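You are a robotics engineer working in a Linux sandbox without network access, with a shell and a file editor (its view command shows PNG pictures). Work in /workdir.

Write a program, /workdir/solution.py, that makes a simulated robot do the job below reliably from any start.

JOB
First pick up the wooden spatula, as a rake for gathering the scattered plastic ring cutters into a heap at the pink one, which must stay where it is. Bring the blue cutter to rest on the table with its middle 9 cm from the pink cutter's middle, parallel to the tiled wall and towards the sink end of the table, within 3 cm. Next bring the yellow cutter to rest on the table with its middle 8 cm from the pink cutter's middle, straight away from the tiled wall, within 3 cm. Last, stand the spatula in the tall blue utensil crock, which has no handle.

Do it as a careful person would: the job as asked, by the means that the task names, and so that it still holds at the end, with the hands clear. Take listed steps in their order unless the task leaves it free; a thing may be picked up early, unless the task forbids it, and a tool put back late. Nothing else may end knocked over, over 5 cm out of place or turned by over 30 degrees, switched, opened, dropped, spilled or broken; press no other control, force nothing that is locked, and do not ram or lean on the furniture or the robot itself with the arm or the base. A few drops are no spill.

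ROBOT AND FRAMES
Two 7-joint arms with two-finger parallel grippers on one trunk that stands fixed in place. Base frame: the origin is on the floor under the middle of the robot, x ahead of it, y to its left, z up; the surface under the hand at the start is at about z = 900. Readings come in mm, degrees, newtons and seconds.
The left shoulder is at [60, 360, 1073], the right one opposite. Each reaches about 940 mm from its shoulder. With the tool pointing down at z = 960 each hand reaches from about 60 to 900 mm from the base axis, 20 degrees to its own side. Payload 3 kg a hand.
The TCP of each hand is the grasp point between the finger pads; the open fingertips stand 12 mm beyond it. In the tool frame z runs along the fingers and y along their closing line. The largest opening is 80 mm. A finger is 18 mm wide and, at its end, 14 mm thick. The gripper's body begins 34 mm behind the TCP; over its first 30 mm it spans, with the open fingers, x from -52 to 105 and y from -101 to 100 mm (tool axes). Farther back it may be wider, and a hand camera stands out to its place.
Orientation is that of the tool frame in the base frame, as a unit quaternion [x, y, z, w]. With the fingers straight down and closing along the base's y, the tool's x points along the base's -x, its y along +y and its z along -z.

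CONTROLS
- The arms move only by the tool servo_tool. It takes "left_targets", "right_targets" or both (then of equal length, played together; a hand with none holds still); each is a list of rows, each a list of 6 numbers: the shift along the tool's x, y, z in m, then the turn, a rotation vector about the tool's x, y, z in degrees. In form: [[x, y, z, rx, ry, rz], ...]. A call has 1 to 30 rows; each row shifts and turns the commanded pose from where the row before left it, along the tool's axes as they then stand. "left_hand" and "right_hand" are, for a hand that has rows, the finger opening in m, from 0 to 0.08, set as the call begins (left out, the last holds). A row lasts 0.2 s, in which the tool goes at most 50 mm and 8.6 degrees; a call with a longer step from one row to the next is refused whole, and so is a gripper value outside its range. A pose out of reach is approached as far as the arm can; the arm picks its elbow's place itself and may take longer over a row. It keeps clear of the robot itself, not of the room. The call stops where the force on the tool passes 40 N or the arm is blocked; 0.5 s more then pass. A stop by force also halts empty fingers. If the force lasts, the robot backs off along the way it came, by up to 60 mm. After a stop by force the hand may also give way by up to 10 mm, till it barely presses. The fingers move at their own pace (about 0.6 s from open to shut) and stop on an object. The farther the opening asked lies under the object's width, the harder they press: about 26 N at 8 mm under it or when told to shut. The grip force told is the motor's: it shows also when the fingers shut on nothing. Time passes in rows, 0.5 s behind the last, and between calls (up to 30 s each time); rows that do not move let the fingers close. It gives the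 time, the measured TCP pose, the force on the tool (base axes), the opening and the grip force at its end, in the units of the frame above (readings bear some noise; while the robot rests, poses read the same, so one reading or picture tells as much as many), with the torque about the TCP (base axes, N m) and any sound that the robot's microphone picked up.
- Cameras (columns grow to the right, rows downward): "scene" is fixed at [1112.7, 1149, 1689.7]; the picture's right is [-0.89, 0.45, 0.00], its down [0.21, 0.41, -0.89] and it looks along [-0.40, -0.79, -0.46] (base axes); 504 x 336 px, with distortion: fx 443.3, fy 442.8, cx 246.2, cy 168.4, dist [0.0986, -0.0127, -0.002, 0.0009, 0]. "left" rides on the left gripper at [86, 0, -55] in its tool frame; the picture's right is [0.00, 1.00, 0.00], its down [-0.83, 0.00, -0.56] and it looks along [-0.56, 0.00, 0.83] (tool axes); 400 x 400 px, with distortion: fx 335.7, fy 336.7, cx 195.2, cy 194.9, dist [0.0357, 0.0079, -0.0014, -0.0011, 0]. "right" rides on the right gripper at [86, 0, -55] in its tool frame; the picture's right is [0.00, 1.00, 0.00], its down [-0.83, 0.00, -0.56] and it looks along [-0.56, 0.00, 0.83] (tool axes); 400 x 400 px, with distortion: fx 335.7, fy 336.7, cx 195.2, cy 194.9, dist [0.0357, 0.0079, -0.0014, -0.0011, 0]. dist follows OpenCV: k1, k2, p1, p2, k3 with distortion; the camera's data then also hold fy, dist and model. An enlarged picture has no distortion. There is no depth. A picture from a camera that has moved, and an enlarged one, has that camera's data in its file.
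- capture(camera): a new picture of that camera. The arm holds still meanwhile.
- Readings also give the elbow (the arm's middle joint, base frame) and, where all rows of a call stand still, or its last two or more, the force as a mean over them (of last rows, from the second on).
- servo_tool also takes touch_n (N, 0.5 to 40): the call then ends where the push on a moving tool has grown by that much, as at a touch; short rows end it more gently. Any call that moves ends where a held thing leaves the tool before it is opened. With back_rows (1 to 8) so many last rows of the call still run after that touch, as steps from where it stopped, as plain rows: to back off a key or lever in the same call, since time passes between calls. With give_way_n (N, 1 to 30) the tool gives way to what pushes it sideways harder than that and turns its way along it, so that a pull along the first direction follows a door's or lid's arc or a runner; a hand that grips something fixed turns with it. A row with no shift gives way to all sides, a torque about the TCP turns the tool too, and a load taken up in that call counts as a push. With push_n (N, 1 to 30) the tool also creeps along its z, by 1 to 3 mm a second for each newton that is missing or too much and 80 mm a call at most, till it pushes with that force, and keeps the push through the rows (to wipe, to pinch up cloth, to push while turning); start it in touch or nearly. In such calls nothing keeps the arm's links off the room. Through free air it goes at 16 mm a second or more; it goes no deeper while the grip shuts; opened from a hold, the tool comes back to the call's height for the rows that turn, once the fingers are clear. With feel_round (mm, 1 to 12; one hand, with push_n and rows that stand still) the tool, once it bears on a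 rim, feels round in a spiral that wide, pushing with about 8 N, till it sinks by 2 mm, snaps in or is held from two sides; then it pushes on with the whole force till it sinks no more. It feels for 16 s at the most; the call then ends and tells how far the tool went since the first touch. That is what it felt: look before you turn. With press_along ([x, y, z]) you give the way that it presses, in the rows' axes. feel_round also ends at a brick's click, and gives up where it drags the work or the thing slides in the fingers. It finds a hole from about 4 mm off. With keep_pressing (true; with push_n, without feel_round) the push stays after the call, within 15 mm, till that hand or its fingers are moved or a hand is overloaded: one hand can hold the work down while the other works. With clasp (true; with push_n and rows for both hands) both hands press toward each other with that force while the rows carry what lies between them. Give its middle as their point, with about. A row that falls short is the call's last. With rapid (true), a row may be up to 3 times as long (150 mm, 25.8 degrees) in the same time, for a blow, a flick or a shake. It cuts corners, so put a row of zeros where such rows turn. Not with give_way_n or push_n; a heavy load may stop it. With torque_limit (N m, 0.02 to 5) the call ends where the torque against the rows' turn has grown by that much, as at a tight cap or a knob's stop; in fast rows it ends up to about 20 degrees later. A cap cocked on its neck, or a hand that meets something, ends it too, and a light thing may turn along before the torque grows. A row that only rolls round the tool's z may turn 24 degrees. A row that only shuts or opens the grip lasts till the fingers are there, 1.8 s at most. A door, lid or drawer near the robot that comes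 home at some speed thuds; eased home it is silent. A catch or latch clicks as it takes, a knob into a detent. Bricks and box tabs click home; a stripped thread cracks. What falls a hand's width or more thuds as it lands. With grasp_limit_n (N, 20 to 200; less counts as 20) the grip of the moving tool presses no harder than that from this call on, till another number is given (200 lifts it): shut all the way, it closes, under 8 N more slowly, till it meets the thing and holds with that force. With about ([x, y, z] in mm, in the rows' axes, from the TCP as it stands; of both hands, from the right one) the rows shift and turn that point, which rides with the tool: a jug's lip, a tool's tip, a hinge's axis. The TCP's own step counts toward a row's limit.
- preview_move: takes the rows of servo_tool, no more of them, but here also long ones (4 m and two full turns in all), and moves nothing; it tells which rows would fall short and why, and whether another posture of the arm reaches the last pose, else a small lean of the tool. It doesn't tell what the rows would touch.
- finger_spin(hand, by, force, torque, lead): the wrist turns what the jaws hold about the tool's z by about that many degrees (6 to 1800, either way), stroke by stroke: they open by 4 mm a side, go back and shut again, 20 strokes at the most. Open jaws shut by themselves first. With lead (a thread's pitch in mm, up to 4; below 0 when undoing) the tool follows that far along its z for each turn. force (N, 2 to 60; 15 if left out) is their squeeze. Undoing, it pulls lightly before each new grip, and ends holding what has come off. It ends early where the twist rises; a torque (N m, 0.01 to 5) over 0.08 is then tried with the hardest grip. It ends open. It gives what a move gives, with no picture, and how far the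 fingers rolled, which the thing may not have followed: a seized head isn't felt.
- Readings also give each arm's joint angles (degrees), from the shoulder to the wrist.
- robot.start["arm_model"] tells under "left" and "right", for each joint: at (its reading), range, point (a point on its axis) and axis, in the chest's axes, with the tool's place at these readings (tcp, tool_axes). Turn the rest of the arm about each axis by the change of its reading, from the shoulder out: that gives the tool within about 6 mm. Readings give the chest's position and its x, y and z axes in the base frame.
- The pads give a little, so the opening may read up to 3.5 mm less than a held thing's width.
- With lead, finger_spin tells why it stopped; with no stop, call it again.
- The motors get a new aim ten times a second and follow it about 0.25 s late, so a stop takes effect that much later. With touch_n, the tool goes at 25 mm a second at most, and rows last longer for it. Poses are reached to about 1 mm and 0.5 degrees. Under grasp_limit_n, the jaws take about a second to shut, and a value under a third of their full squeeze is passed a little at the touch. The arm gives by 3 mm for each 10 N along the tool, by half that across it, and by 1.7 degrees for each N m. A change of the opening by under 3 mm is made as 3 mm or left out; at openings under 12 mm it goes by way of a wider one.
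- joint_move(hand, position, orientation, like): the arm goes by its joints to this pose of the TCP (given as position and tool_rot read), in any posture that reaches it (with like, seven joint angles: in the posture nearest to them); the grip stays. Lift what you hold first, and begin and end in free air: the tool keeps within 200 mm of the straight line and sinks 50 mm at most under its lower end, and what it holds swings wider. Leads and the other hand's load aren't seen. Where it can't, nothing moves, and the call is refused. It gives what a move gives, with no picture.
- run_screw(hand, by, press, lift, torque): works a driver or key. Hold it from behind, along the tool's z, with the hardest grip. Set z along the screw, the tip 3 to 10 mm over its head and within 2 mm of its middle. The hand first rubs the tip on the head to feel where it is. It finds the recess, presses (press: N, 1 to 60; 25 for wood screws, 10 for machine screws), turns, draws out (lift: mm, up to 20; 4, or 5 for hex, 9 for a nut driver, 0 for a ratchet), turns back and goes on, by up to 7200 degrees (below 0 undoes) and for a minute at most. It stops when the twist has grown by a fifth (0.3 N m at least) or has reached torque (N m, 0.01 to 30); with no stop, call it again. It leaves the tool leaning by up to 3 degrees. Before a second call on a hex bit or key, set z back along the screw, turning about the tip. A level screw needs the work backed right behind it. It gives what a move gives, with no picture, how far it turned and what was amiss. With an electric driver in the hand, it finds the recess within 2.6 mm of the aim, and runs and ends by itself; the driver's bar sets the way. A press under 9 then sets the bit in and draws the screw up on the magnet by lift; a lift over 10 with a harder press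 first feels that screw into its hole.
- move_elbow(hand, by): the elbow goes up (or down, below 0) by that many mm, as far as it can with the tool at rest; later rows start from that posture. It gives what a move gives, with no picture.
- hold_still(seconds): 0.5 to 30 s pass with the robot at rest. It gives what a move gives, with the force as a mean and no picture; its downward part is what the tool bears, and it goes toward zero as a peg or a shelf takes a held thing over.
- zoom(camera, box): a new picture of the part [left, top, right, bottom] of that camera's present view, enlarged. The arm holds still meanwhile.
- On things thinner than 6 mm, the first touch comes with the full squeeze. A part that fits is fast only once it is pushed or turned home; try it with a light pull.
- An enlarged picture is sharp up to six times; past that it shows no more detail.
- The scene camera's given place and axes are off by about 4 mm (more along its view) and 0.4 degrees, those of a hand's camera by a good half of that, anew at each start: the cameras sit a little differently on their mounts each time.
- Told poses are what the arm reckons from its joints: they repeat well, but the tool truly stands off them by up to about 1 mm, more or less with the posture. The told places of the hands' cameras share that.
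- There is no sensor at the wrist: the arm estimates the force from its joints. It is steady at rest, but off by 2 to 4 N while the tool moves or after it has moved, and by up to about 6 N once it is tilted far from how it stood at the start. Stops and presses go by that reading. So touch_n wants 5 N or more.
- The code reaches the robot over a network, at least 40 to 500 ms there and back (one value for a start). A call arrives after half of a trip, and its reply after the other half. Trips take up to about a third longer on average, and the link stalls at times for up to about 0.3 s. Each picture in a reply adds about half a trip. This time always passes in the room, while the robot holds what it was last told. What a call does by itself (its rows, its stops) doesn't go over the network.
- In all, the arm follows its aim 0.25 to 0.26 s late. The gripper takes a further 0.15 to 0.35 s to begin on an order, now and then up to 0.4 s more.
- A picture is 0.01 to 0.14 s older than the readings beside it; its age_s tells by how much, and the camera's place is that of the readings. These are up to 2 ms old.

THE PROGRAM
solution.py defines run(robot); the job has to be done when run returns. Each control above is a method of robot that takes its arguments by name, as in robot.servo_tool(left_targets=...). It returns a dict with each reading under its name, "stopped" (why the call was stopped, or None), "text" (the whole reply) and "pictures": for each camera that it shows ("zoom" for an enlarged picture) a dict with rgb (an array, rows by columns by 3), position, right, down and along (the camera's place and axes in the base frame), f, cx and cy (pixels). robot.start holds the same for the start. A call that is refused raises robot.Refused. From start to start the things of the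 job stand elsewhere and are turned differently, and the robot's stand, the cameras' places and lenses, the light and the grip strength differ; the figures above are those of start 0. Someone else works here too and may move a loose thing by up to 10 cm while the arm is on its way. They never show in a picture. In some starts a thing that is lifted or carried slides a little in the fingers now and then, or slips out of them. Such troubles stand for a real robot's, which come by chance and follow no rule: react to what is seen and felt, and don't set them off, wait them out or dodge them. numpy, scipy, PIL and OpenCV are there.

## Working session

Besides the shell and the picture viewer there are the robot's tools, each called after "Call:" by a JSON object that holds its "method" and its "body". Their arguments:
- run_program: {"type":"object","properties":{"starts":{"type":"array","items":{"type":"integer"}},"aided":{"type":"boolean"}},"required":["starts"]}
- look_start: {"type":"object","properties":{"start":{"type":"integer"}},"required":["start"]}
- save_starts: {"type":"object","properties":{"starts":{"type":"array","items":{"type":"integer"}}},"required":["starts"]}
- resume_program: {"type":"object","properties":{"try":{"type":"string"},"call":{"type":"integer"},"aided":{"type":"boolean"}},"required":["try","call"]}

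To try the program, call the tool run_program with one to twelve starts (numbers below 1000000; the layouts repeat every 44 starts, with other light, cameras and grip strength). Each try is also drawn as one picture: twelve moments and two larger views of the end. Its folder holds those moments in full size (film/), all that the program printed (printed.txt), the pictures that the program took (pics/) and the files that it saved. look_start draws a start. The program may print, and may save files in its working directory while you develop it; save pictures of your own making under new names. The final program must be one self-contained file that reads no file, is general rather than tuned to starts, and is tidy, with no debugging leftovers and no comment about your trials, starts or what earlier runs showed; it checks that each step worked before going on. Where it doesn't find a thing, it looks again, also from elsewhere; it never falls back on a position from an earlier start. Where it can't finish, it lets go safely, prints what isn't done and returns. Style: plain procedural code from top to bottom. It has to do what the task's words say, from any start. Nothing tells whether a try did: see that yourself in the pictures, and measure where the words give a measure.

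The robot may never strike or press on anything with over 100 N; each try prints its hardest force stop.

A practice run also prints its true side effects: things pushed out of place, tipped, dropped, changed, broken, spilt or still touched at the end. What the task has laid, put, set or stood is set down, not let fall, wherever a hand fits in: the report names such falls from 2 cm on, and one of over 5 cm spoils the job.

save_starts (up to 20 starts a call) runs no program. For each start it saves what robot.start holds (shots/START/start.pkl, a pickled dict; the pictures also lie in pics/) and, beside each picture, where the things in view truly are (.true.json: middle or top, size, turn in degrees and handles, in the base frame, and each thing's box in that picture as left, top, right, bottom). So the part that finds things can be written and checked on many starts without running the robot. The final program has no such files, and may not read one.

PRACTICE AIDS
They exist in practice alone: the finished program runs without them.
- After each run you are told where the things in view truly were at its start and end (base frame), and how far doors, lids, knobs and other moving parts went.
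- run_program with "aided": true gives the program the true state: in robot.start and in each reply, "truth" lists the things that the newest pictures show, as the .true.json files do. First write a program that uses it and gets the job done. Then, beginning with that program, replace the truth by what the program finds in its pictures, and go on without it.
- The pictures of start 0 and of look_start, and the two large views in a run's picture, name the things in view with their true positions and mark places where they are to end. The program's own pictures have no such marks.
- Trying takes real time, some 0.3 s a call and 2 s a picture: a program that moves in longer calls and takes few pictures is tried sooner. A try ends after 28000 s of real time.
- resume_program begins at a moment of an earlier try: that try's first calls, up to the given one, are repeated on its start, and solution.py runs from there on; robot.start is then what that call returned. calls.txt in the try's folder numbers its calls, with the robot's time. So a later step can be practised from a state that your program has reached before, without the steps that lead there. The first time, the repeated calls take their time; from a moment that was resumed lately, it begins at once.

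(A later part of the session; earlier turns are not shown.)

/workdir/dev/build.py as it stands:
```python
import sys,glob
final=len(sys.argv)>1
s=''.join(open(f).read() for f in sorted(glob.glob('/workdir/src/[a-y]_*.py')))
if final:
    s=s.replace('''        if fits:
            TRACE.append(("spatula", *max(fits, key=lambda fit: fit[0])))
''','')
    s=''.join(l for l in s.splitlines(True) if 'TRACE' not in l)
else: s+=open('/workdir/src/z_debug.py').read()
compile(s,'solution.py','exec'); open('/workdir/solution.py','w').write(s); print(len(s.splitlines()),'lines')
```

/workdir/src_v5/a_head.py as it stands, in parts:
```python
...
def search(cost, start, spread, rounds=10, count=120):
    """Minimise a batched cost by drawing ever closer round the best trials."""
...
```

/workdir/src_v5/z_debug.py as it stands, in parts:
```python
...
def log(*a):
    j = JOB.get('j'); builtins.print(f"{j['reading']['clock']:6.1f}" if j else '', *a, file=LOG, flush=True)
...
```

View /workdir/dev/ends_035_0.png

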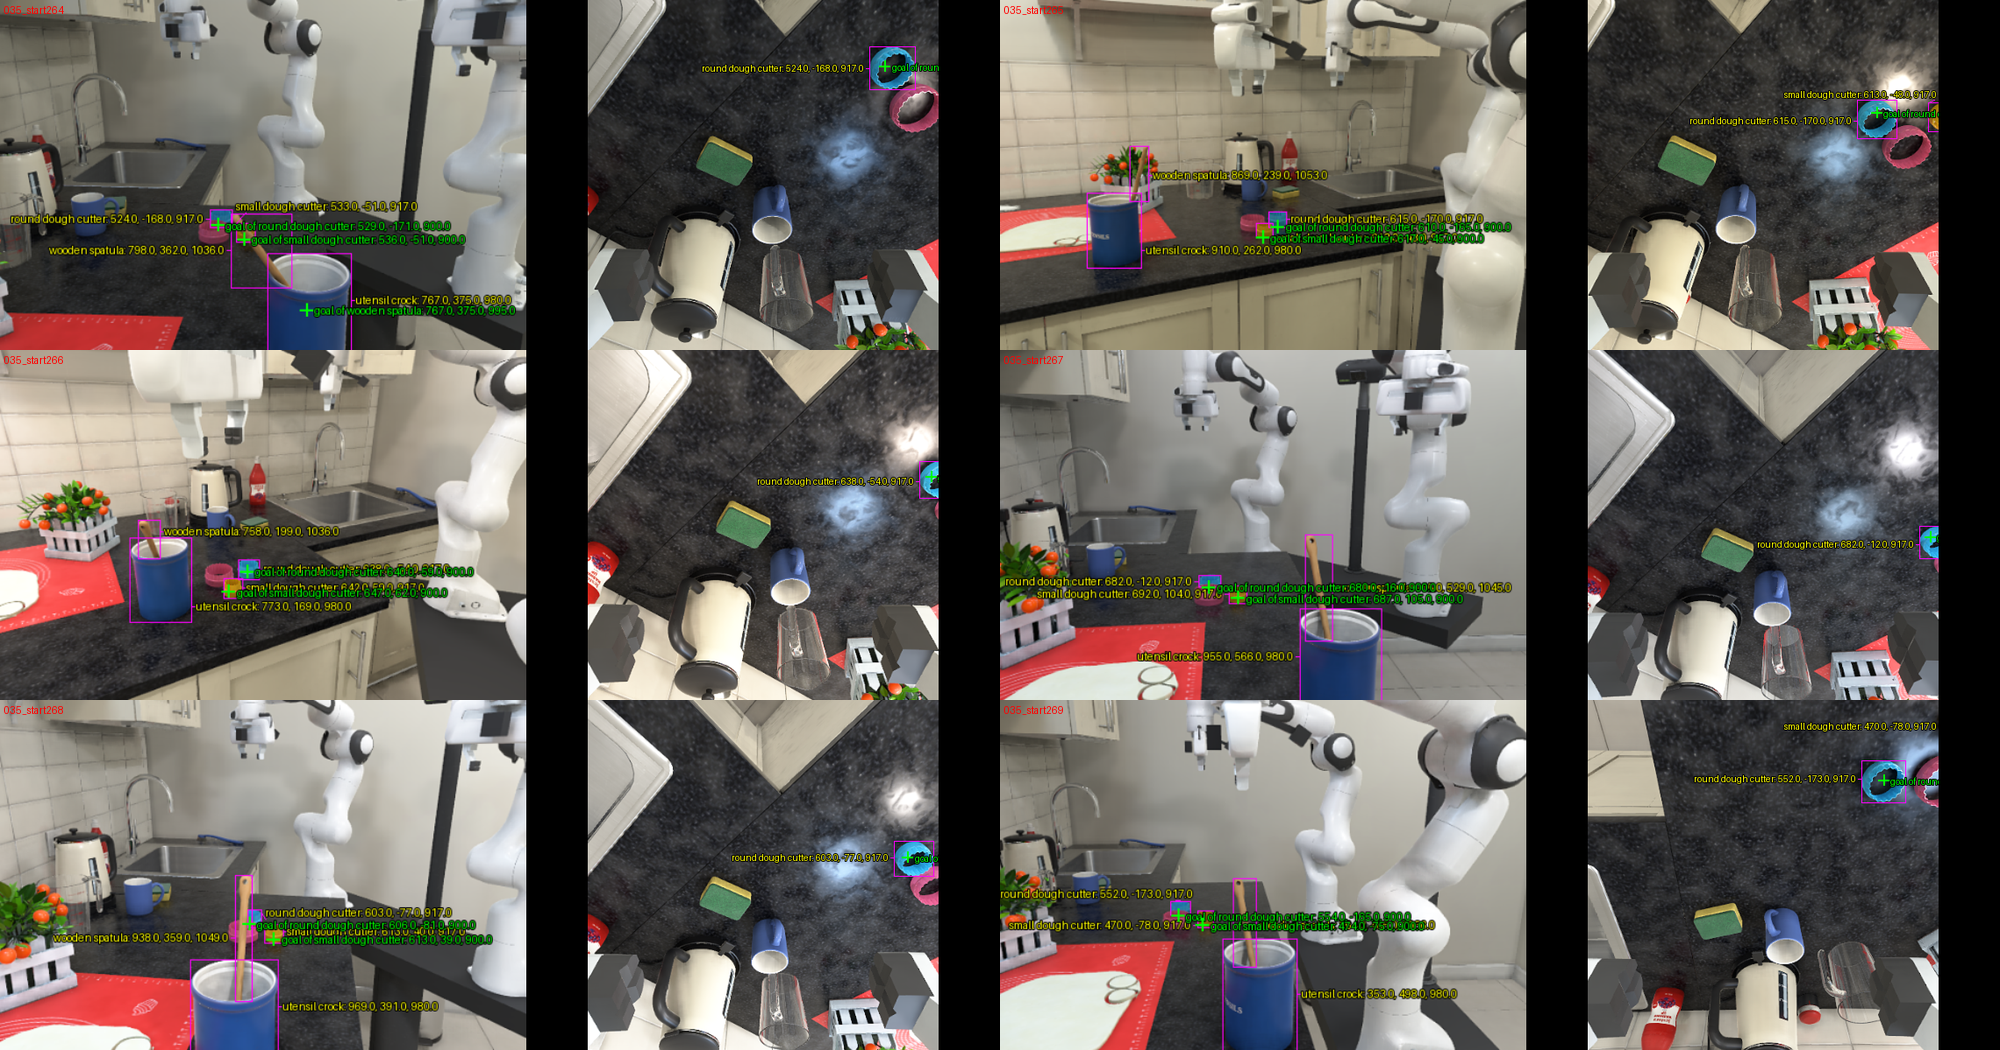

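View /workdir/dev/ends_035_1.png

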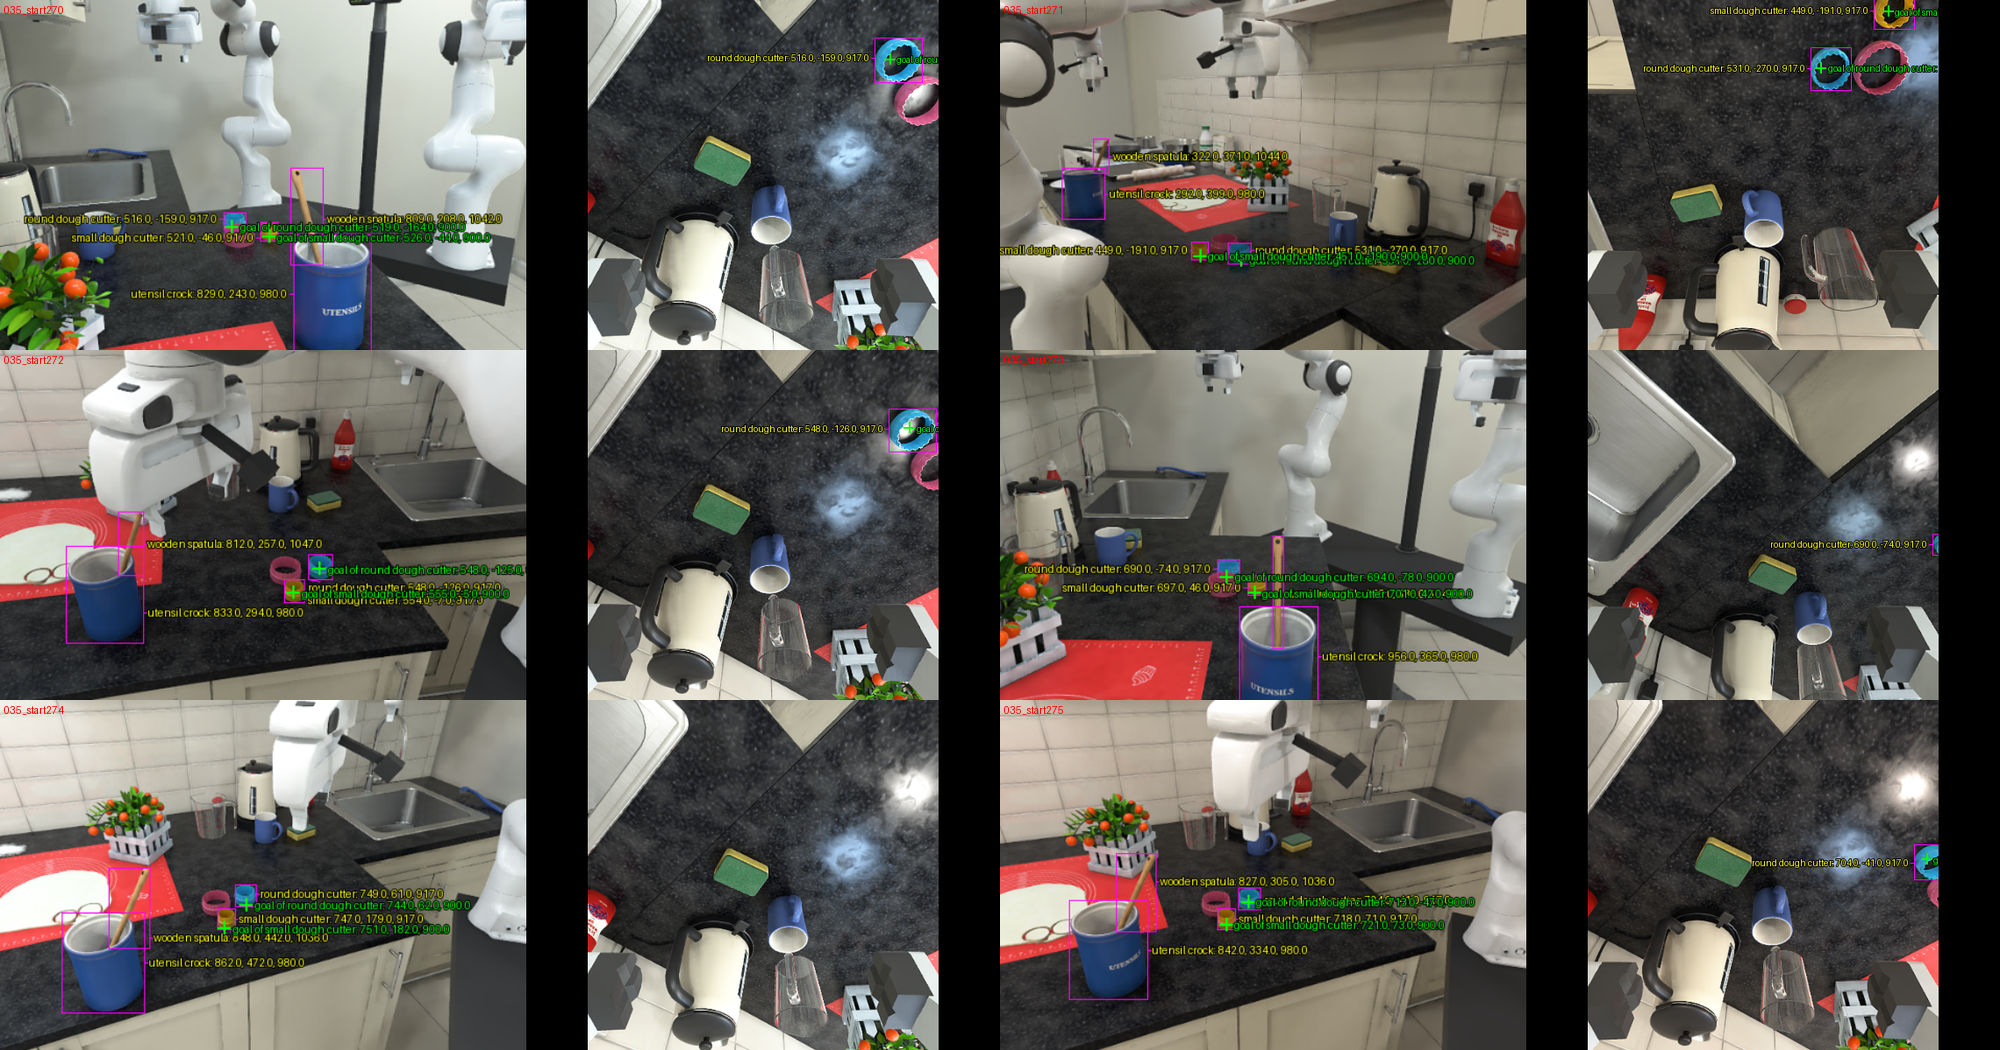

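Call:
{"method": "run_program", "body": {"starts": [276,277,278,279,280,281,282,283,284,285,286,287]}}

```text
start 276: the program ran to its end; ended at 230 s after 128 calls; force stops 0; side effects: none; picture: runs/036_start276/film.png
truly, at the start (base frame, mm): wooden spatula middle [636.0, 107.0, 906.0], turned 61.0 degrees; round dough cutter middle [378.0, -5.0, 917.0], turned 43.0 degrees; table right end top [834.0, -283.0, 900.0], turned -135.0 degrees; small dough cutter middle [504.0, -278.0, 917.0], turned 56.0 degrees; table front strip top [986.0, 499.0, 900.0], turned -135.0 degrees; utensil crock middle [854.0, 325.0, 980.0], turned 68.0 degrees
truly, at the end (base frame, mm): wooden spatula middle [834.0, 290.0, 1044.0], turned 61.0 degrees; round dough cutter middle [671.0, -78.0, 917.0], turned 52.0 degrees; table right end top [834.0, -283.0, 900.0], turned -135.0 degrees; small dough cutter middle [675.0, 42.0, 917.0], turned 81.0 degrees; utensil crock middle [854.0, 325.0, 980.0], turned 68.0 degrees
truly, parts that move: kettle switch turns from 0 (shut) to 14 (open) degrees: 0 at the start, 0 to 0 on the way, 0 at the end; kettle lid turns from 0 (shut) to 82 (open) degrees: -0 at the start, -0 to -0 on the way, -0 at the end
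Done: the pink cutter is 2 mm from its place.
Done: the blue cutter is 4 mm from its place.
Done: the yellow cutter is 5 mm from its place.
Done: the spatula stands in the crock.

start 277: the program ran to its end; ended at 237 s after 127 calls; force stops 0; side effects: none; picture: runs/036_start277/film.png
truly, at the start (base frame, mm): wooden spatula middle [579.0, 36.0, 906.0], turned -133.0 degrees; round dough cutter middle [382.0, -99.0, 917.0], turned 111.0 degrees; table right end top [834.0, -283.0, 900.0], turned -135.0 degrees; small dough cutter middle [537.0, -346.0, 917.0], turned 113.0 degrees; table front strip top [986.0, 499.0, 900.0], turned -135.0 degrees; utensil crock middle [803.0, 290.0, 980.0], turned -118.0 degrees
truly, at the end (base frame, mm): wooden spatula middle [782.0, 256.0, 1043.0], turned 61.0 degrees; round dough cutter middle [499.0, -220.0, 917.0], turned 115.0 degrees; table right end top [834.0, -283.0, 900.0], turned -135.0 degrees; small dough cutter middle [511.0, -102.0, 917.0], turned 126.0 degrees; utensil crock middle [803.0, 290.0, 980.0], turned -118.0 degrees
truly, parts that move: kettle switch turns from 0 (shut) to 14 (open) degrees: 0 at the start, 0 to 0 on the way, 0 at the end; kettle lid turns from 0 (shut) to 82 (open) degrees: -0 at the start, -0 to -0 on the way, -0 at the end
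Done: the pink cutter is 2 mm from its place.
Done: the blue cutter is 7 mm from its place.
Done: the yellow cutter is 2 mm from its place.
Done: the spatula stands in the crock.

start 278: the program ran to its end; ended at 196 s after 106 calls; force stops 0; side effects: none; picture: runs/036_start278/film.png
truly, at the start (base frame, mm): wooden spatula middle [586.0, 168.0, 906.0], turned -158.0 degrees; round dough cutter middle [407.0, 48.0, 917.0], turned 58.0 degrees; table right end top [834.0, -283.0, 900.0], turned -135.0 degrees; small dough cutter middle [448.0, -242.0, 917.0], turned 145.0 degrees; table front strip top [986.0, 499.0, 900.0], turned -135.0 degrees; utensil crock middle [841.0, 278.0, 980.0], turned -15.0 degrees; large dough cutter middle [609.0, -95.0, 917.0], turned -135.0 degrees
truly, at the end (base frame, mm): wooden spatula middle [829.0, 319.0, 1046.0], turned -74.0 degrees; round dough cutter middle [547.0, -160.0, 917.0], turned 66.0 degrees; table right end top [834.0, -283.0, 900.0], turned -135.0 degrees; small dough cutter middle [553.0, -37.0, 917.0], turned 154.0 degrees; utensil crock middle [841.0, 278.0, 980.0], turned -15.0 degrees
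truly, parts that move: kettle switch turns from 0 (shut) to 14 (open) degrees: 0 at the start, 0 to 0 on the way, 0 at the end
Done: the pink cutter is 5 mm from its place.
Done: the blue cutter is 3 mm from its place.
Done: the yellow cutter is 2 mm from its place.
Done: the spatula stands in the crock.

start 279: the program ran to its end; ended at 274 s after 146 calls; force stops 0; side effects: none; picture: runs/036_start279/film.png
truly, at the start (base frame, mm): wooden spatula middle [663.0, 218.0, 906.0], turned 136.0 degrees; round dough cutter middle [495.0, 79.0, 917.0], turned -151.0 degrees; table right end top [834.0, -283.0, 900.0], turned -135.0 degrees; small dough cutter middle [488.0, -191.0, 917.0], turned 114.0 degrees; utensil crock middle [902.0, 506.0, 980.0], turned -28.0 degrees
truly, at the end (base frame, mm): wooden spatula middle [879.0, 465.0, 1053.0], turned 59.0 degrees; round dough cutter middle [694.0, -49.0, 917.0], turned -169.0 degrees; table right end top [834.0, -283.0, 900.0], turned -135.0 degrees; small dough cutter middle [715.0, 71.0, 917.0], turned 111.0 degrees; utensil crock middle [902.0, 506.0, 980.0], turned -28.0 degrees
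truly, parts that move: kettle switch turns from 0 (shut) to 14 (open) degrees: 0 at the start, 0 to 0 on the way, 0 at the end; kettle lid turns from 0 (shut) to 82 (open) degrees: -0 at the start, -0 to -0 on the way, -0 at the end
The spatula has not come up with the fingers.
Done: the pink cutter is 1 mm from its place.
Done: the blue cutter is 9 mm from its place.
Done: the yellow cutter is 7 mm from its place.
Done: the spatula stands in the crock.

start 280: the program ran to its end; ended at 196 s after 109 calls; force stops 0; side effects: none; picture: runs/036_start280/film.png
truly, at the start (base frame, mm): wooden spatula middle [705.0, 247.0, 906.0], turned -174.0 degrees; round dough cutter middle [507.0, 73.0, 917.0], turned -58.0 degrees; table right end top [870.0, -247.0, 900.0], turned -135.0 degrees; small dough cutter middle [571.0, -225.0, 917.0], turned -124.0 degrees; table front strip top [1022.0, 534.0, 900.0], turned -135.0 degrees; utensil crock middle [866.0, 424.0, 980.0], turned 12.0 degrees
truly, at the end (base frame, mm): wooden spatula middle [855.0, 380.0, 1049.0], turned 75.0 degrees; round dough cutter middle [665.0, -70.0, 917.0], turned -81.0 degrees; table right end top [870.0, -247.0, 900.0], turned -135.0 degrees; small dough cutter middle [667.0, 49.0, 917.0], turned -121.0 degrees; table front strip top [1022.0, 534.0, 900.0], turned -135.0 degrees; utensil crock middle [866.0, 424.0, 980.0], turned 12.0 degrees
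truly, parts that move: kettle lid turns from 0 (shut) to 82 (open) degrees: -0 at the start, -0 to -0 on the way, -0 at the end; right table cupboard door turns from 0 (shut) to 108 (open) degrees: 0 at the start, 0 to 0 on the way, 0 at the end; kettle switch turns from 0 (shut) to 14 (open) degrees: 0 at the start, 0 to 0 on the way, 0 at the end
Done: the pink cutter is 3 mm from its place.
Done: the blue cutter is 4 mm from its place.
Done: the yellow cutter is 12 mm from its place.
Done: the spatula stands in the crock.

start 281: the program ran to its end; ended at 268 s after 139 calls; force stops 1, the hardest at 40 N; side effects: none; picture: runs/036_start281/film.png
truly, at the start (base frame, mm): wooden spatula middle [373.0, 106.0, 906.0], turned 62.0 degrees; round dough cutter middle [378.0, -190.0, 917.0], turned -95.0 degrees; table right end top [840.0, -60.0, 900.0], turned -90.0 degrees; small dough cutter middle [637.0, -305.0, 917.0], turned -21.0 degrees; table front strip top [395.0, 600.0, 900.0], turned -90.0 degrees; utensil crock middle [365.0, 474.0, 980.0], turned 127.0 degrees; large dough cutter middle [579.0, -138.0, 917.0], turned -90.0 degrees
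truly, at the end (base frame, mm): wooden spatula middle [383.0, 443.0, 1038.0], turned 122.0 degrees; round dough cutter middle [575.0, -225.0, 917.0], turned -96.0 degrees; table right end top [840.0, -60.0, 900.0], turned -90.0 degrees; small dough cutter middle [497.0, -136.0, 917.0], turned -35.0 degrees; table front strip top [395.0, 600.0, 900.0], turned -90.0 degrees; utensil crock middle [365.0, 474.0, 980.0], turned 127.0 degrees
truly, parts that move: kettle switch turns from 0 (shut) to 14 (open) degrees: 0 at the start, 0 to 0 on the way, 0 at the end; kettle lid turns from 0 (shut) to 82 (open) degrees: -0 at the start, -0 to -0 on the way, -0 at the end
Done: the pink cutter is 4 mm from its place.
Done: the blue cutter is 8 mm from its place.
Done: the yellow cutter is 5 mm from its place.
Done: the spatula stands in the crock.

start 282: the program ran to its end; ended at 256 s after 167 calls; force stops 0; side effects: none; picture: runs/036_start282/film.png
truly, at the start (base frame, mm): wooden spatula middle [552.0, 141.0, 906.0], turned -135.0 degrees; round dough cutter middle [506.0, -63.0, 917.0], turned -55.0 degrees; table right end top [834.0, -283.0, 900.0], turned -135.0 degrees; small dough cutter middle [593.0, -378.0, 917.0], turned 36.0 degrees; table front strip top [986.0, 499.0, 900.0], turned -135.0 degrees; utensil crock middle [696.0, 82.0, 980.0], turned 176.0 degrees; large dough cutter middle [615.0, -144.0, 917.0], turned -135.0 degrees
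truly, at the end (base frame, mm): wooden spatula middle [698.0, 39.0, 1046.0], turned 91.0 degrees; round dough cutter middle [548.0, -206.0, 917.0], turned -43.0 degrees; table right end top [834.0, -283.0, 900.0], turned -135.0 degrees; small dough cutter middle [554.0, -89.0, 917.0], turned 59.0 degrees; utensil crock middle [696.0, 82.0, 980.0], turned 176.0 degrees
truly, parts that move: kettle switch turns from 0 (shut) to 14 (open) degrees: 0 at the start, 0 to 0 on the way, 0 at the end; kettle lid turns from 0 (shut) to 82 (open) degrees: -0 at the start, -0 to -0 on the way, -0 at the end; pan cupboard door turns from 0 (shut) to 108 (open) degrees: 0 at the start, 0 to 0 on the way, 0 at the end
Done: the pink cutter is 1 mm from its place.
Done: the blue cutter is 5 mm from its place.
Done: the yellow cutter is 4 mm from its place.
Done: the spatula stands in the crock.

start 283: the program ran to its end; ended at 183 s after 107 calls; force stops 0; side effects: none; picture: runs/036_start283/film.png
truly, at the start (base frame, mm): wooden spatula middle [747.0, 206.0, 906.0], turned 23.0 degrees; round dough cutter middle [585.0, 16.0, 917.0], turned 145.0 degrees; table right end top [834.0, -283.0, 900.0], turned -135.0 degrees; small dough cutter middle [599.0, -244.0, 917.0], turned -155.0 degrees; table front strip top [986.0, 499.0, 900.0], turned -135.0 degrees; utensil crock middle [951.0, 398.0, 980.0], turned 18.0 degrees
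truly, at the end (base frame, mm): wooden spatula middle [921.0, 372.0, 1041.0], turned 44.0 degrees; round dough cutter middle [653.0, -97.0, 917.0], turned 143.0 degrees; table right end top [834.0, -283.0, 900.0], turned -135.0 degrees; small dough cutter middle [661.0, 18.0, 917.0], turned -143.0 degrees; table front strip top [986.0, 499.0, 900.0], turned -135.0 degrees; utensil crock middle [951.0, 398.0, 980.0], turned 18.0 degrees
truly, parts that move: kettle lid turns from 0 (shut) to 82 (open) degrees: -0 at the start, -0 to -0 on the way, -0 at the end; kettle switch turns from 0 (shut) to 14 (open) degrees: 0 at the start, 0 to 0 on the way, 0 at the end
Done: the pink cutter is 4 mm from its place.
Done: the blue cutter is 12 mm from its place.
Done: the yellow cutter is 7 mm from its place.
Done: the spatula stands in the crock.

start 284: the program ran to its end; ended at 254 s after 132 calls; force stops 0; side effects: none; picture: runs/036_start284/film.png
truly, at the start (base frame, mm): wooden spatula middle [511.0, -7.0, 906.0], turned -82.0 degrees; round dough cutter middle [544.0, -239.0, 917.0], turned -67.0 degrees; table right end top [940.0, -260.0, 900.0], turned -90.0 degrees; small dough cutter middle [618.0, -391.0, 917.0], turned -78.0 degrees; table front strip top [495.0, 400.0, 900.0], turned -90.0 degrees; utensil crock middle [490.0, 453.0, 980.0], turned 58.0 degrees
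truly, at the end (base frame, mm): wooden spatula middle [501.0, 416.0, 1041.0], turned 105.0 degrees; round dough cutter middle [626.0, -138.0, 917.0], turned -58.0 degrees; table right end top [940.0, -260.0, 900.0], turned -90.0 degrees; small dough cutter middle [550.0, -49.0, 917.0], turned -62.0 degrees; utensil crock middle [490.0, 453.0, 980.0], turned 58.0 degrees
truly, parts that move: right table cupboard door turns from 0 (shut) to 108 (open) degrees: 0 at the start, 0 to 0 on the way, 0 at the end; kettle switch turns from 0 (shut) to 14 (open) degrees: 0 at the start, 0 to 0 on the way, 0 at the end
The spatula has slipped out of the fingers.
Done: the pink cutter is 2 mm from its place.
Done: the blue cutter is 6 mm from its place.
Done: the yellow cutter is 5 mm from its place.
Done: the spatula stands in the crock.

start 285: the program ran to its end; ended at 199 s after 110 calls; force stops 0; side effects: none; picture: runs/036_start285/film.png
truly, at the start (base frame, mm): wooden spatula middle [728.0, 337.0, 906.0], turned 48.0 degrees; round dough cutter middle [530.0, 180.0, 917.0], turned 147.0 degrees; table right end top [834.0, -283.0, 900.0], turned -135.0 degrees; small dough cutter middle [525.0, -133.0, 917.0], turned -45.0 degrees; utensil crock middle [938.0, 542.0, 980.0], turned -86.0 degrees; large dough cutter middle [725.0, 23.0, 917.0], turned -135.0 degrees
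truly, at the end (base frame, mm): wooden spatula middle [917.0, 506.0, 1044.0], turned 60.0 degrees; round dough cutter middle [662.0, -36.0, 917.0], turned 152.0 degrees; table right end top [834.0, -283.0, 900.0], turned -135.0 degrees; small dough cutter middle [665.0, 79.0, 917.0], turned -50.0 degrees; utensil crock middle [938.0, 542.0, 980.0], turned -86.0 degrees
truly, parts that move: kettle lid turns from 0 (shut) to 82 (open) degrees: -0 at the start, -0 to -0 on the way, -0 at the end; right table cupboard door turns from 0 (shut) to 108 (open) degrees: 0 at the start, 0 to 0 on the way, 0 at the end; kettle switch turns from 0 (shut) to 14 (open) degrees: 0 at the start, 0 to 0 on the way, 0 at the end
Done: the pink cutter is 3 mm from its place.
Done: the blue cutter is 5 mm from its place.
Done: the yellow cutter is 5 mm from its place.
Done: the spatula stands in the crock.

start 286: the program ran to its end; ended at 294 s after 136 calls; force stops 0; side effects: none; picture: runs/036_start286/film.png
truly, at the start (base frame, mm): wooden spatula middle [706.0, 179.0, 906.0], turned 77.0 degrees; round dough cutter middle [554.0, 15.0, 917.0], turned 52.0 degrees; table right end top [834.0, -353.0, 900.0], turned -135.0 degrees; small dough cutter middle [657.0, -278.0, 917.0], turned -155.0 degrees; utensil crock middle [900.0, 410.0, 980.0], turned -122.0 degrees; mug middle [796.0, -421.0, 947.0], turned 165.0 degrees
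truly, at the end (base frame, mm): wooden spatula middle [891.0, 378.0, 1036.0], turned 68.0 degrees; round dough cutter middle [741.0, -44.0, 917.0], turned 62.0 degrees; table right end top [834.0, -353.0, 900.0], turned -135.0 degrees; small dough cutter middle [748.0, 72.0, 917.0], turned -134.0 degrees; utensil crock middle [900.0, 410.0, 980.0], turned -122.0 degrees
truly, parts that move: kettle switch turns from 0 (shut) to 14 (open) degrees: 0 at the start, 0 to 0 on the way, 0 at the end
Done: the pink cutter is 0 mm from its place.
Done: the blue cutter is 6 mm from its place.
Done: the yellow cutter is 5 mm from its place.
Done: the spatula stands in the crock.

start 287: the program ran to its end; ended at 330 s after 202 calls; force stops 0; side effects: none; picture: runs/036_start287/film.png
truly, at the start (base frame, mm): wooden spatula middle [482.0, -18.0, 906.0], turned 87.0 degrees; round dough cutter middle [345.0, -215.0, 917.0], turned 108.0 degrees; table right end top [890.0, -110.0, 900.0], turned -90.0 degrees; small dough cutter middle [596.0, -315.0, 917.0], turned -97.0 degrees; utensil crock middle [474.0, 416.0, 980.0], turned 53.0 degrees
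truly, at the end (base frame, mm): wooden spatula middle [491.0, 388.0, 1036.0], turned 120.0 degrees; round dough cutter middle [630.0, -148.0, 917.0], turned 123.0 degrees; table right end top [890.0, -110.0, 900.0], turned -90.0 degrees; small dough cutter middle [551.0, -70.0, 917.0], turned -100.0 degrees; utensil crock middle [474.0, 416.0, 980.0], turned 53.0 degrees
truly, parts that move: kettle switch turns from 0 (shut) to 14 (open) degrees: 0 at the start, 0 to 0 on the way, 0 at the end; kettle lid turns from 0 (shut) to 82 (open) degrees: -0 at the start, -0 to -0 on the way, -0 at the end; pan cupboard door turns from 0 (shut) to 108 (open) degrees: 0 at the start, 0 to 0 on the way, 0 at the end
Done: the pink cutter is 4 mm from its place.
Done: the blue cutter is 8 mm from its place.
Done: the yellow cutter is 7 mm from its place.
Done: the spatula stands in the crock.
```

```bash
cd /workdir && ls runs/036_start281 runs/036_start281/film; cat runs/036_start281/calls.txt | awk '{printf "%s:%s:%s ", $1,$2,substr($4,1,3)}'; echo; grep -v -E "^[0-9]+ [0-9.]+ s [a-z_]+$" runs/036_start281/calls.txt; ls runs/036_start281/pics | grep png | tr '\n' ' '
```

```text
runs/036_start281:
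calls.txt
film
film.png
pics
printed.txt
solution.py

runs/036_start281/film:
00_0s.png
01_20s.png
02_37s.png
03_53s.png
04_76s.png
05_99s.png
06_122s.png
07_146s.png
08_173s.png
09_193s.png
10_227s.png
11_268s.png
1:1.9:ser 2:2.2:cap 3:4.1:ser 4:4.5:cap 5:7.1:ser 6:7.3:cap 7:10.0:ser 8:10.3:cap 9:14.9:ser 10:15.2:cap 11:19.7:ser 12:19.9:cap 13:20.5:cap 14:25.0:ser 15:25.4:cap 16:30.4:ser 17:30.6:cap 18:33.6:ser 19:33.9:cap 20:37.3:ser 21:41.2:ser 22:41.6:cap 23:46.2:ser 24:46.5:cap 25:51.0:ser 26:52.9:ser 27:59.7:ser 28:61.0:ser 29:62.5:ser 30:62.8:cap 31:63.2:cap 32:66.4:ser 33:67.4:ser 34:69.4:ser 35:71.0:ser 36:71.2:cap 37:76.2:ser 38:77.2:ser 39:82.6:ser 40:83.9:mov 41:85.0:ser 42:85.3:cap 43:86.9:ser 44:89.5:ser 45:92.4:ser 46:92.7:cap 47:99.1:ser 48:100.7:mov 49:103.9:ser 50:104.1:cap 51:108.9:ser 52:111.2:mov 53:111.5:cap 54:114.5:ser 55:114.9:cap 56:119.2:ser 57:119.4:cap 58:122.2:ser 59:123.4:ser 60:125.6:ser 61:125.9:cap 62:127.4:ser 63:130.0:ser 64:132.8:ser 65:133.1:cap 66:134.8:hol 67:135.0:cap 68:138.7:ser 69:139.0:cap 70:142.9:ser 71:143.2:cap 72:146.4:ser 73:146.6:cap 74:149.0:ser 75:149.2:cap 76:153.7:ser 77:155.0:mov 78:156.1:ser 79:158.6:ser 80:158.9:cap 81:160.6:hol 82:160.9:cap 83:163.2:ser 84:165.8:ser 85:168.5:ser 86:168.7:cap 87:172.7:ser 88:173.0:cap 89:174.2:ser 90:178.0:ser 91:180.1:ser 92:180.3:cap 93:182.4:ser 94:183.5:ser 95:184.7:ser 96:184.9:cap 97:186.5:ser 98:189.0:ser 99:191.4:ser 100:191.7:cap 101:193.2:hol 102:193.5:cap 103:198.7:ser 104:200.6:mov 105:201.6:ser 106:203.6:ser 107:203.9:cap 108:208.0:ser 109:210.6:mov 110:210.9:cap 111:212.9:ser 112:215.6:ser 113:218.1:ser 114:218.4:cap 115:219.5:ser 116:219.8:cap 117:221.9:ser 118:222.2:cap 119:227.4:ser 120:228.6:ser 121:232.0:ser 122:233.6:ser 123:233.9:cap 124:235.2:ser 125:242.0:ser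 126:244.5:ser 127:244.8:cap 128:246.0:ser 129:248.0:ser 130:250.6:ser 131:251.9:ser 132:253.7:ser 133:254.0:cap 134:259.1:ser 135:259.3:cap 136:259.9:cap 137:260.4:cap 138:265.1:ser 139:268.0:ser 
000_left.png 000_right.png 000_scene.png 002_left.png 004_right.png 007_left.png 009_right.png 012_left.png 014_left.png 016_left.png 019_right.png 022_right.png 024_right.png 028_left.png 031_left.png 039_left.png 040_right.png 046_left.png 054_left.png 059_left.png 064_left.png 068_left.png 070_left.png 073_left.png 078_left.png 083_left.png 085_left.png 088_left.png 090_left.png 093_left.png 095_left.png 101_left.png 103_left.png 108_left.png 111_left.png 115_left.png 120_left.png 124_left.png 127_left.png 133_left.png 136_left.png 141_left.png 143_left.png 145_left.png 151_left.png 156_left.png 162_left.png 165_right.png 166_right.png 167_right.png 
```

View /workdir/runs/036_start281/film.png

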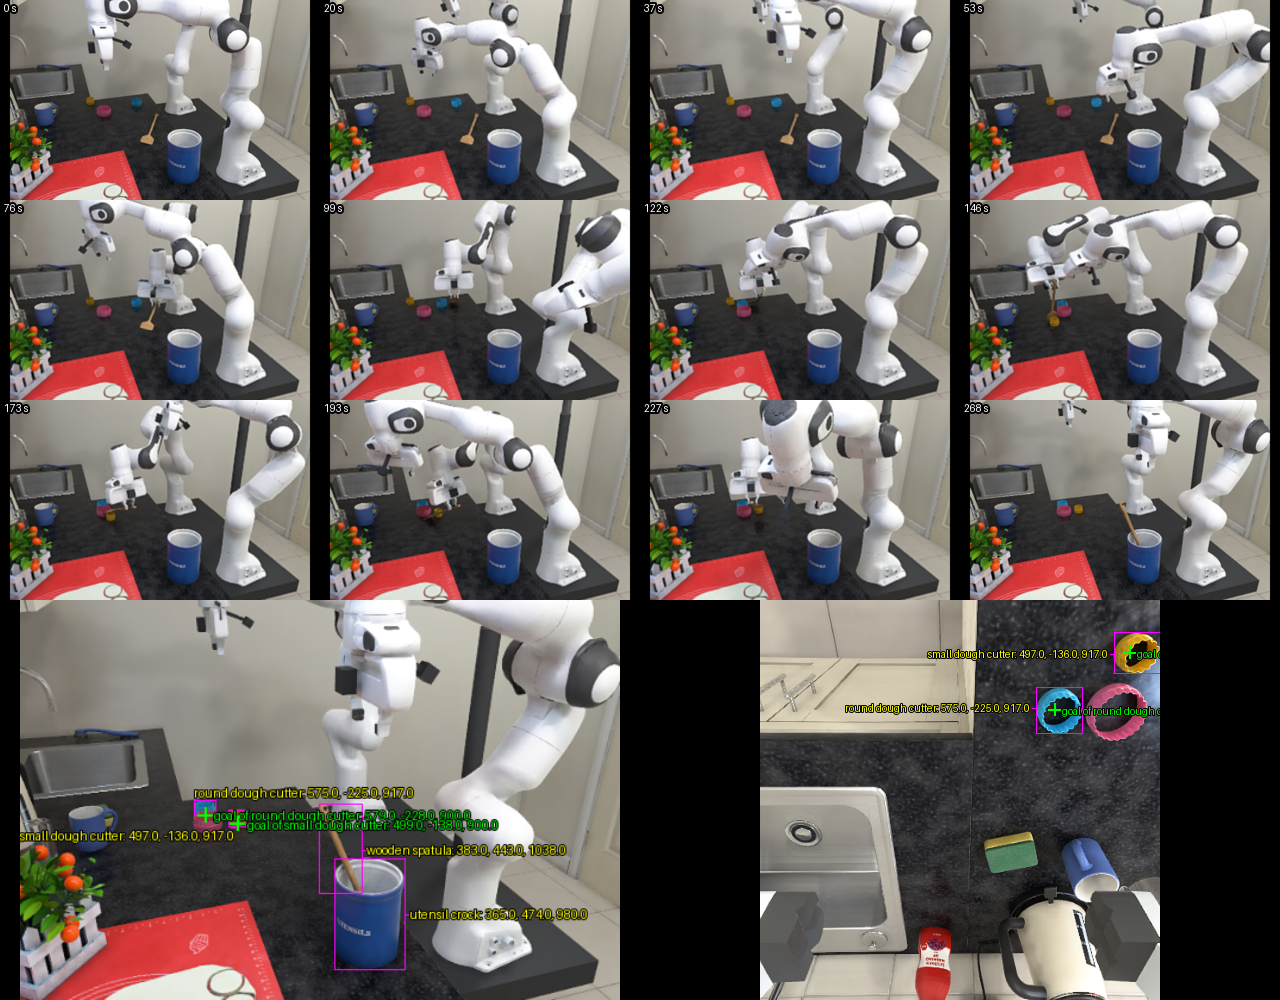

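```bash
cd /workdir && python3 dev/build.py
```

```text
1549 lines
```

Call:
{"method": "run_program", "body": {"starts": [281], "aided": true}}

```text
start 281: the program ran to its end; ended at 259 s after 134 calls; force stops 0; side effects: none; picture: runs/037_start281/film.png
truly, at the start (base frame, mm): wooden spatula middle [373.0, 106.0, 906.0], turned 62.0 degrees; round dough cutter middle [378.0, -190.0, 917.0], turned -95.0 degrees; table right end top [840.0, -60.0, 900.0], turned -90.0 degrees; small dough cutter middle [637.0, -305.0, 917.0], turned -21.0 degrees; table front strip top [395.0, 600.0, 900.0], turned -90.0 degrees; utensil crock middle [365.0, 474.0, 980.0], turned 127.0 degrees; large dough cutter middle [579.0, -138.0, 917.0], turned -90.0 degrees
truly, at the end (base frame, mm): wooden spatula middle [385.0, 440.0, 1041.0], turned 120.0 degrees; round dough cutter middle [575.0, -225.0, 917.0], turned -93.0 degrees; table right end top [840.0, -60.0, 900.0], turned -90.0 degrees; small dough cutter middle [497.0, -132.0, 917.0], turned -4.0 degrees; table front strip top [395.0, 600.0, 900.0], turned -90.0 degrees; utensil crock middle [365.0, 474.0, 980.0], turned 127.0 degrees
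truly, parts that move: kettle switch turns from 0 (shut) to 14 (open) degrees: 0 at the start, 0 to 0 on the way, 0 at the end; kettle lid turns from 0 (shut) to 82 (open) degrees: -0 at the start, -0 to -0 on the way, -0 at the end
Done: the pink cutter is 3 mm from its place.
Done: the blue cutter is 7 mm from its place.
Done: the yellow cutter is 6 mm from its place.
Done: the spatula stands in the crock.
clock 258.6
```

```bash
cd /workdir && cat > solution.py <<'E'
def run(robot):
    print(robot.start["text"][:1200])
E
```

```text
(no output)
```

Call:
{"method": "resume_program", "body": {"try": "036_start281", "call": 32}}

```text
start 281: the program ran to its end; ended at 67 s after 0 calls; force stops 1, the hardest at 40 N; side effects: none; picture: runs/038_start281/film.png
truly, at the start (base frame, mm): wooden spatula middle [373.0, 106.0, 906.0], turned 62.0 degrees; round dough cutter middle [378.0, -190.0, 917.0], turned -95.0 degrees; table right end top [840.0, -60.0, 900.0], turned -90.0 degrees; small dough cutter middle [637.0, -305.0, 917.0], turned -21.0 degrees; table front strip top [395.0, 600.0, 900.0], turned -90.0 degrees; utensil crock middle [365.0, 474.0, 980.0], turned 127.0 degrees; large dough cutter middle [579.0, -138.0, 917.0], turned -90.0 degrees
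truly, at the end (base frame, mm): wooden spatula middle [373.0, 106.0, 906.0], turned 62.0 degrees; round dough cutter middle [378.0, -190.0, 917.0], turned -95.0 degrees; table right end top [840.0, -60.0, 900.0], turned -90.0 degrees; small dough cutter middle [637.0, -305.0, 917.0], turned -21.0 degrees; table front strip top [395.0, 600.0, 900.0], turned -90.0 degrees; utensil crock middle [365.0, 474.0, 980.0], turned 127.0 degrees; large dough cutter middle [579.0, -138.0, 917.0], turned -90.0 degrees; dough scrap middle [603.0, 505.0, 904.0]; dough round middle [634.0, 486.0, 905.0]; dough round middle [624.0, 546.0, 906.0]
truly, parts that move: kettle switch turns from 0 (shut) to 14 (open) degrees: 0 at the start, 0 to 0 on the way, 0 at the end; kettle lid turns from 0 (shut) to 82 (open) degrees: -0 at the start, -0 to -0 on the way, -0 at the end
clock: 66.4
left_position: [391.3, 274.1, 1144.4]
left_tool_rot: [0.652, 0.751, -0.071, 0.077]
left_contact_force: [0.2, 0.3, -0.5]
left_ft_torque: [0.08, -0.15, -0.01]
left_gripper_width: 80.0
left_grip_force: 0.0
left_joint angles: [20.5, -42.8, -9.6, 147.3, 5.0, 71.2, -70.2]
left_elbow: [-79.9, 427.1, 1360.1]
right_position: [325.3, 22.1, 914.6]
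right_tool_rot: [0.851, 0.509, 0.113, -0.064]
right_contact_force: [-0.6, 0.6, 0.8]
right_ft_torque: [-0.11, -0.1, 0.04]
right_gripper_width: 48.1
right_grip_force: 0.0
right_joint angles: [40.8, -1.8, 15.1, 153.4, 7.0, 13.6, -192.3]
right_elbow: [99.0, -298.0, 1391.1]
right joints allow a turn about the tool's z of: [310.0, -10.0]
chest position: [0.1, -0.1, 1073.0]
chest axes: [[1.0, 0.0, 0.0], [0.0, 1.0, 0.0], [0.0, 0.0, 1.0]]
stops so far: 1, the hardest at 40 N
stopped in row 10 (right hand): the force on the tool passed its limit at 40 N (the readings are from after the stop); the commanded pose is now the measured one
```

```bash
cd /workdir && python3 dev/build.py >/dev/null && python3 - <<'E'
import glob,re,os
n=0;slipstarts=0;tot=0
for d in sorted(glob.glob('runs/*_start*')):
    f=d+'/log.txt'
    if not os.path.exists(f): continue
    L=open(f).read().splitlines()
    heads=[(i,l) for i,l in enumerate(L) if ' == ' in l]
    n+=1; k=0
    for j,(i,l) in enumerate(heads):
        if '== recover' in l:
            k+=1
            prev=[h for _,h in heads[:j] if re.search('== (rake|stand_in_crock|pick_up|lay_down)',h)]
            if prev and 'stand_in_crock' in prev[-1]:
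                nxt=[h.split('==')[1].split()[0] for _,h in heads[j+1:j+7]]
                print(d.split('/')[1],l.split()[0],'after',prev[-1].split()[0],nxt, '| end', heads[-1][1].split()[0])
    tot+=k; slipstarts+=k>0
print(n,'logs',slipstarts,'with slips',tot,'slips')
E
```

```text
015_start3 260.5 after 250.7 ['look_for', 'look_for', 'look_for', 'look_for_spatula', 'pick_up', 'let_go'] | end 276.1
024_start107 160.0 after 151.6 ['look_for', 'look_for', 'look_for', 'look_for_spatula', 'pick_up', 'stand_in_crock'] | end 294.8
025_start94 236.4 after 231.2 ['look_for', 'look_for', 'look_for', 'look_for_spatula', 'pick_up', 'stand_in_crock'] | end 377.5
137 logs 19 with slips 28 slips
```

```bash
cd /workdir && for r in 034_start78 034_start84; do echo $r; python3 dev/tl.py $r | grep -E "pick_up|lay_down|look_for_spatula" | cut -c1-260; grep "trace hover" runs/$r/log.txt; done; echo; python3 dev/tl.py 034_start77 | grep FAIL | cut -c1-300; grep -B3 -A4 "FAIL" runs/034_start77/log.txt | cut -c1-330 | head -30
```

```text
034_start78
47 look_for_spatula Pl6 ~l[701 216 1113 -47 -10] S[713., 200., 174., 0] 
53 pick_up [713 200 174 0] Pl30 Pr32 Pr11 ~r[522 12 1252 58 16] ~l[806 190 1024 -6 0] L[807 190 958 -6 0] L[807 190 912 -6 0] L[806 190 988 -6 0] G[247 93 -10] 
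120 lay_down right Pl0 Pr7 ~r[290 -233 1248 22 15] L[687 -37 990 -113 31] ~l[509 -241 1000 -100 1] L[552 9 933 -100 1] L[552 9 903 -100 1] L[507 -240 1033 -100 1] 
137 look_for_spatula Pr8 S[531., -133., 77., 0] 
137 pick_up [531 -133 77 0] Pl24 Pr3 Pl6 ~l[501 76 1152 -71 18] ~r[509 -228 1025 -103 -40] R[509 -228 960 -103 -40] R[509 -228 1125 -103 -40] 
152 look_for_spatula Pr3 S[526., -143., 79., 0] 
152 pick_up [526 -143 79 0] Pl29 Pr1 Pl1 R[508 -239 960 -101 -40] R[508 -239 915 -101 -40] R[508 -239 991 -101 -40] G[246 51 -13] 
246 lay_down left Pr4 Pl7 ~l[508 279 1253 -66 17] R[708 3 990 26 30] ~r[607 -68 1000 -100 -39] R[649 171 938 -100 -40] R[649 171 908 -100 -40]touch R[607 -67 1038 -100 -40] 
267 look_for_spatula Pl3 S[630., 33., 80., 0] 
267 pick_up [630 33 80 0] Pl4 Pr14 Pr16 ~r[518 -95 1428 58 3] ~l[614 -62 1026 -100 -40] L[613 -63 960 -100 -40] L[613 -63 915 -100 -40] L[612 -63 991 -100 -40] G[243 51 -4] L[656 183 987 -100 -40] G[243 51 -4] Pr14 ~r[724 -173 1251 -260 15] G[240 50 8] 
  64.4    trace hover [-3.  3.  1.  2.] 0.6886776357354313
 149.1    trace hover [ -4. -11.   2.  -0.] 0.8074943154973513
 157.2    trace hover [ 2.  3. -0.  1.] 0.817625869360155
 281.8    trace hover [-0.  8.  1.  0.] 0.5772110871599971
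034_start84
42 look_for_spatula Pl6 ~l[706 195 1140 -53 9] S[779., 100., 154., 0] 
47 pick_up [779 100 154 0] Pl30 PrNONE Pr20 ~r[509 -375 1372 68 28] ~l[724 129 1024 -26 -15] L[723 128 959 -26 -15] L[723 128 914 -26 -15] L[722 128 990 -26 -15] G[87 74 -6] 
63 lay_down left Pl4 Pr6 ~r[609 -180 1154 -245 18] ~l[543 47 975 -100 -16] L[558 135 935 -100 -16] L[558 135 905 -100 -16] L[543 47 1035 -100 -16] 
78 look_for_spatula Pr3 S[532., -13., 80., 0] Pr10 ~r[280 -209 1260 38 20] S[532., -13., 80., 1] 
83 pick_up [532 -13 80 1] Pl3 Pr18 Pr11 ~r[373 39 1422 7 -2] ~l[516 -107 1026 -100 -41] L[515 -108 960 -100 -41] L[515 -108 1125 -100 -41] 
95 look_for_spatula Pr11 ~r[280 -209 1380 38 20] R[279 -209 1258 38 20] S[534., -10., 79., 0] 
99 pick_up [534 -10 79 0] Pl0 Pr18 Pr20 R[279 -210 1380 38 20] ~r[496 -91 1420 72 -3] L[516 -105 960 -101 -40] L[516 -105 915 -101 -40] L[516 -105 990 -101 -40] G[232 52 -2] 
  56.2    trace hover [1. 0. 0. 1.] 0.6993869327227233
  92.9    trace hover [ 4. 10.  0. -0.] 0.38613741177627237
 107.5    trace hover [-1. -2.  1.  1.] 0.6748302057285811

255 rake yellow at [256 -202] off 250 Pl10 L[234 -217 907 -0 -1]FAIL G[238 59 -2] 
 255.1    find_grip 0.02s ok [239.  59.  -1.] blade 0.77 all 0.72 centre err [-2. -0.  2.]
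 255.1 == rake yellow at [ 256. -202.] off 250 pink [477.   6.]
 255.1    plan 0.12s left n=84 #59 cost 10.5 near lvl 952 end [ 234. -203.  907.   -0.   -1.] q [-92. -31. 139.  88.  22.  69.  44.] why [[50, 34, 31, 28]]
 257.8    follow 0.01s left FAIL to [ 234. -217.  907.   -0.   -1.] at [ 446. -250. 1037.    6.   -1.] q [-96. -40. 141.  74.  26.  75.  51.] F [-0. -1. -1.] w 11.1    TEXT left hand out of reach, approached as far as the arm can: row 4 (row 4: the arm would meet the other arm; short by 11.0 mm and 3.0 degrees) | left joints all
 257.8    capture right call 116
 257.8    note_things 0.07s pink[477.   6.]~7e1 blue[469. -84.]~9e2 yellow[ 256. -202.]~5e3 crock?[297. 447.]~5e1
 257.8    find_grip 0.03s ok [238.  59.  -2.] blade 0.77 all 0.71 centre err [-2. -0.  3.]
 257.8 == rake yellow at [ 256. -202.] off 250 pink [477.   6.]
--
 338.4 == stand_in_crock 
 338.4    plan 0.19s left n=288 #220 cost 2.8 near lvl 1090 end [ 281.  437.  902. -150.   68.] q [-125.   11.  103.  119.    4.  130. -165.] why [[50, 36, 29, 31]]
 340.5    follow 0.00s left ok to [ 297.  447. 1090. -150.   68.] at [ 350.  478. 1323. -150.   68.] q [-132.   -5.  102.   87.    7.  160. -178.] F [ 2. -3. -0.] w 11.1   
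 350.0    follow 0.02s left FAIL to [ 281.  437.  902. -150.   68.] at [ 336.  469. 1147. -150.   67.] q [-128.   10.  106.  117.    4.  132. -165.] F [ 2. -3.  0.] w 11.1 touch stopped in row 8 (left hand): the force on the tool changed by as much 
 350.0    capture right call 158
 350.0    note_things 0.03s blue?[471. -81.]~7e2 yellow?[392.   2.]~5e3 crock[297. 447.]~5e1
 351.8    follow 0.00s left ok to [ 336.  469. 1148. -150.   67.] at [ 336.  469. 1148. -150.   68.] q [-128.   10.  106.  117.    5.  132. -165.] F [ 2. -3. -0.] w 11.1   
 356.7    follow 0.01s left ok to [ 416.  515. 1187. -150.   67.] at [ 417.  515. 1187. -150.   67.] q [-151.  -28.  112.   90.    8.  146. -199.] F [-1. -3.  1.] w 54.8   
```

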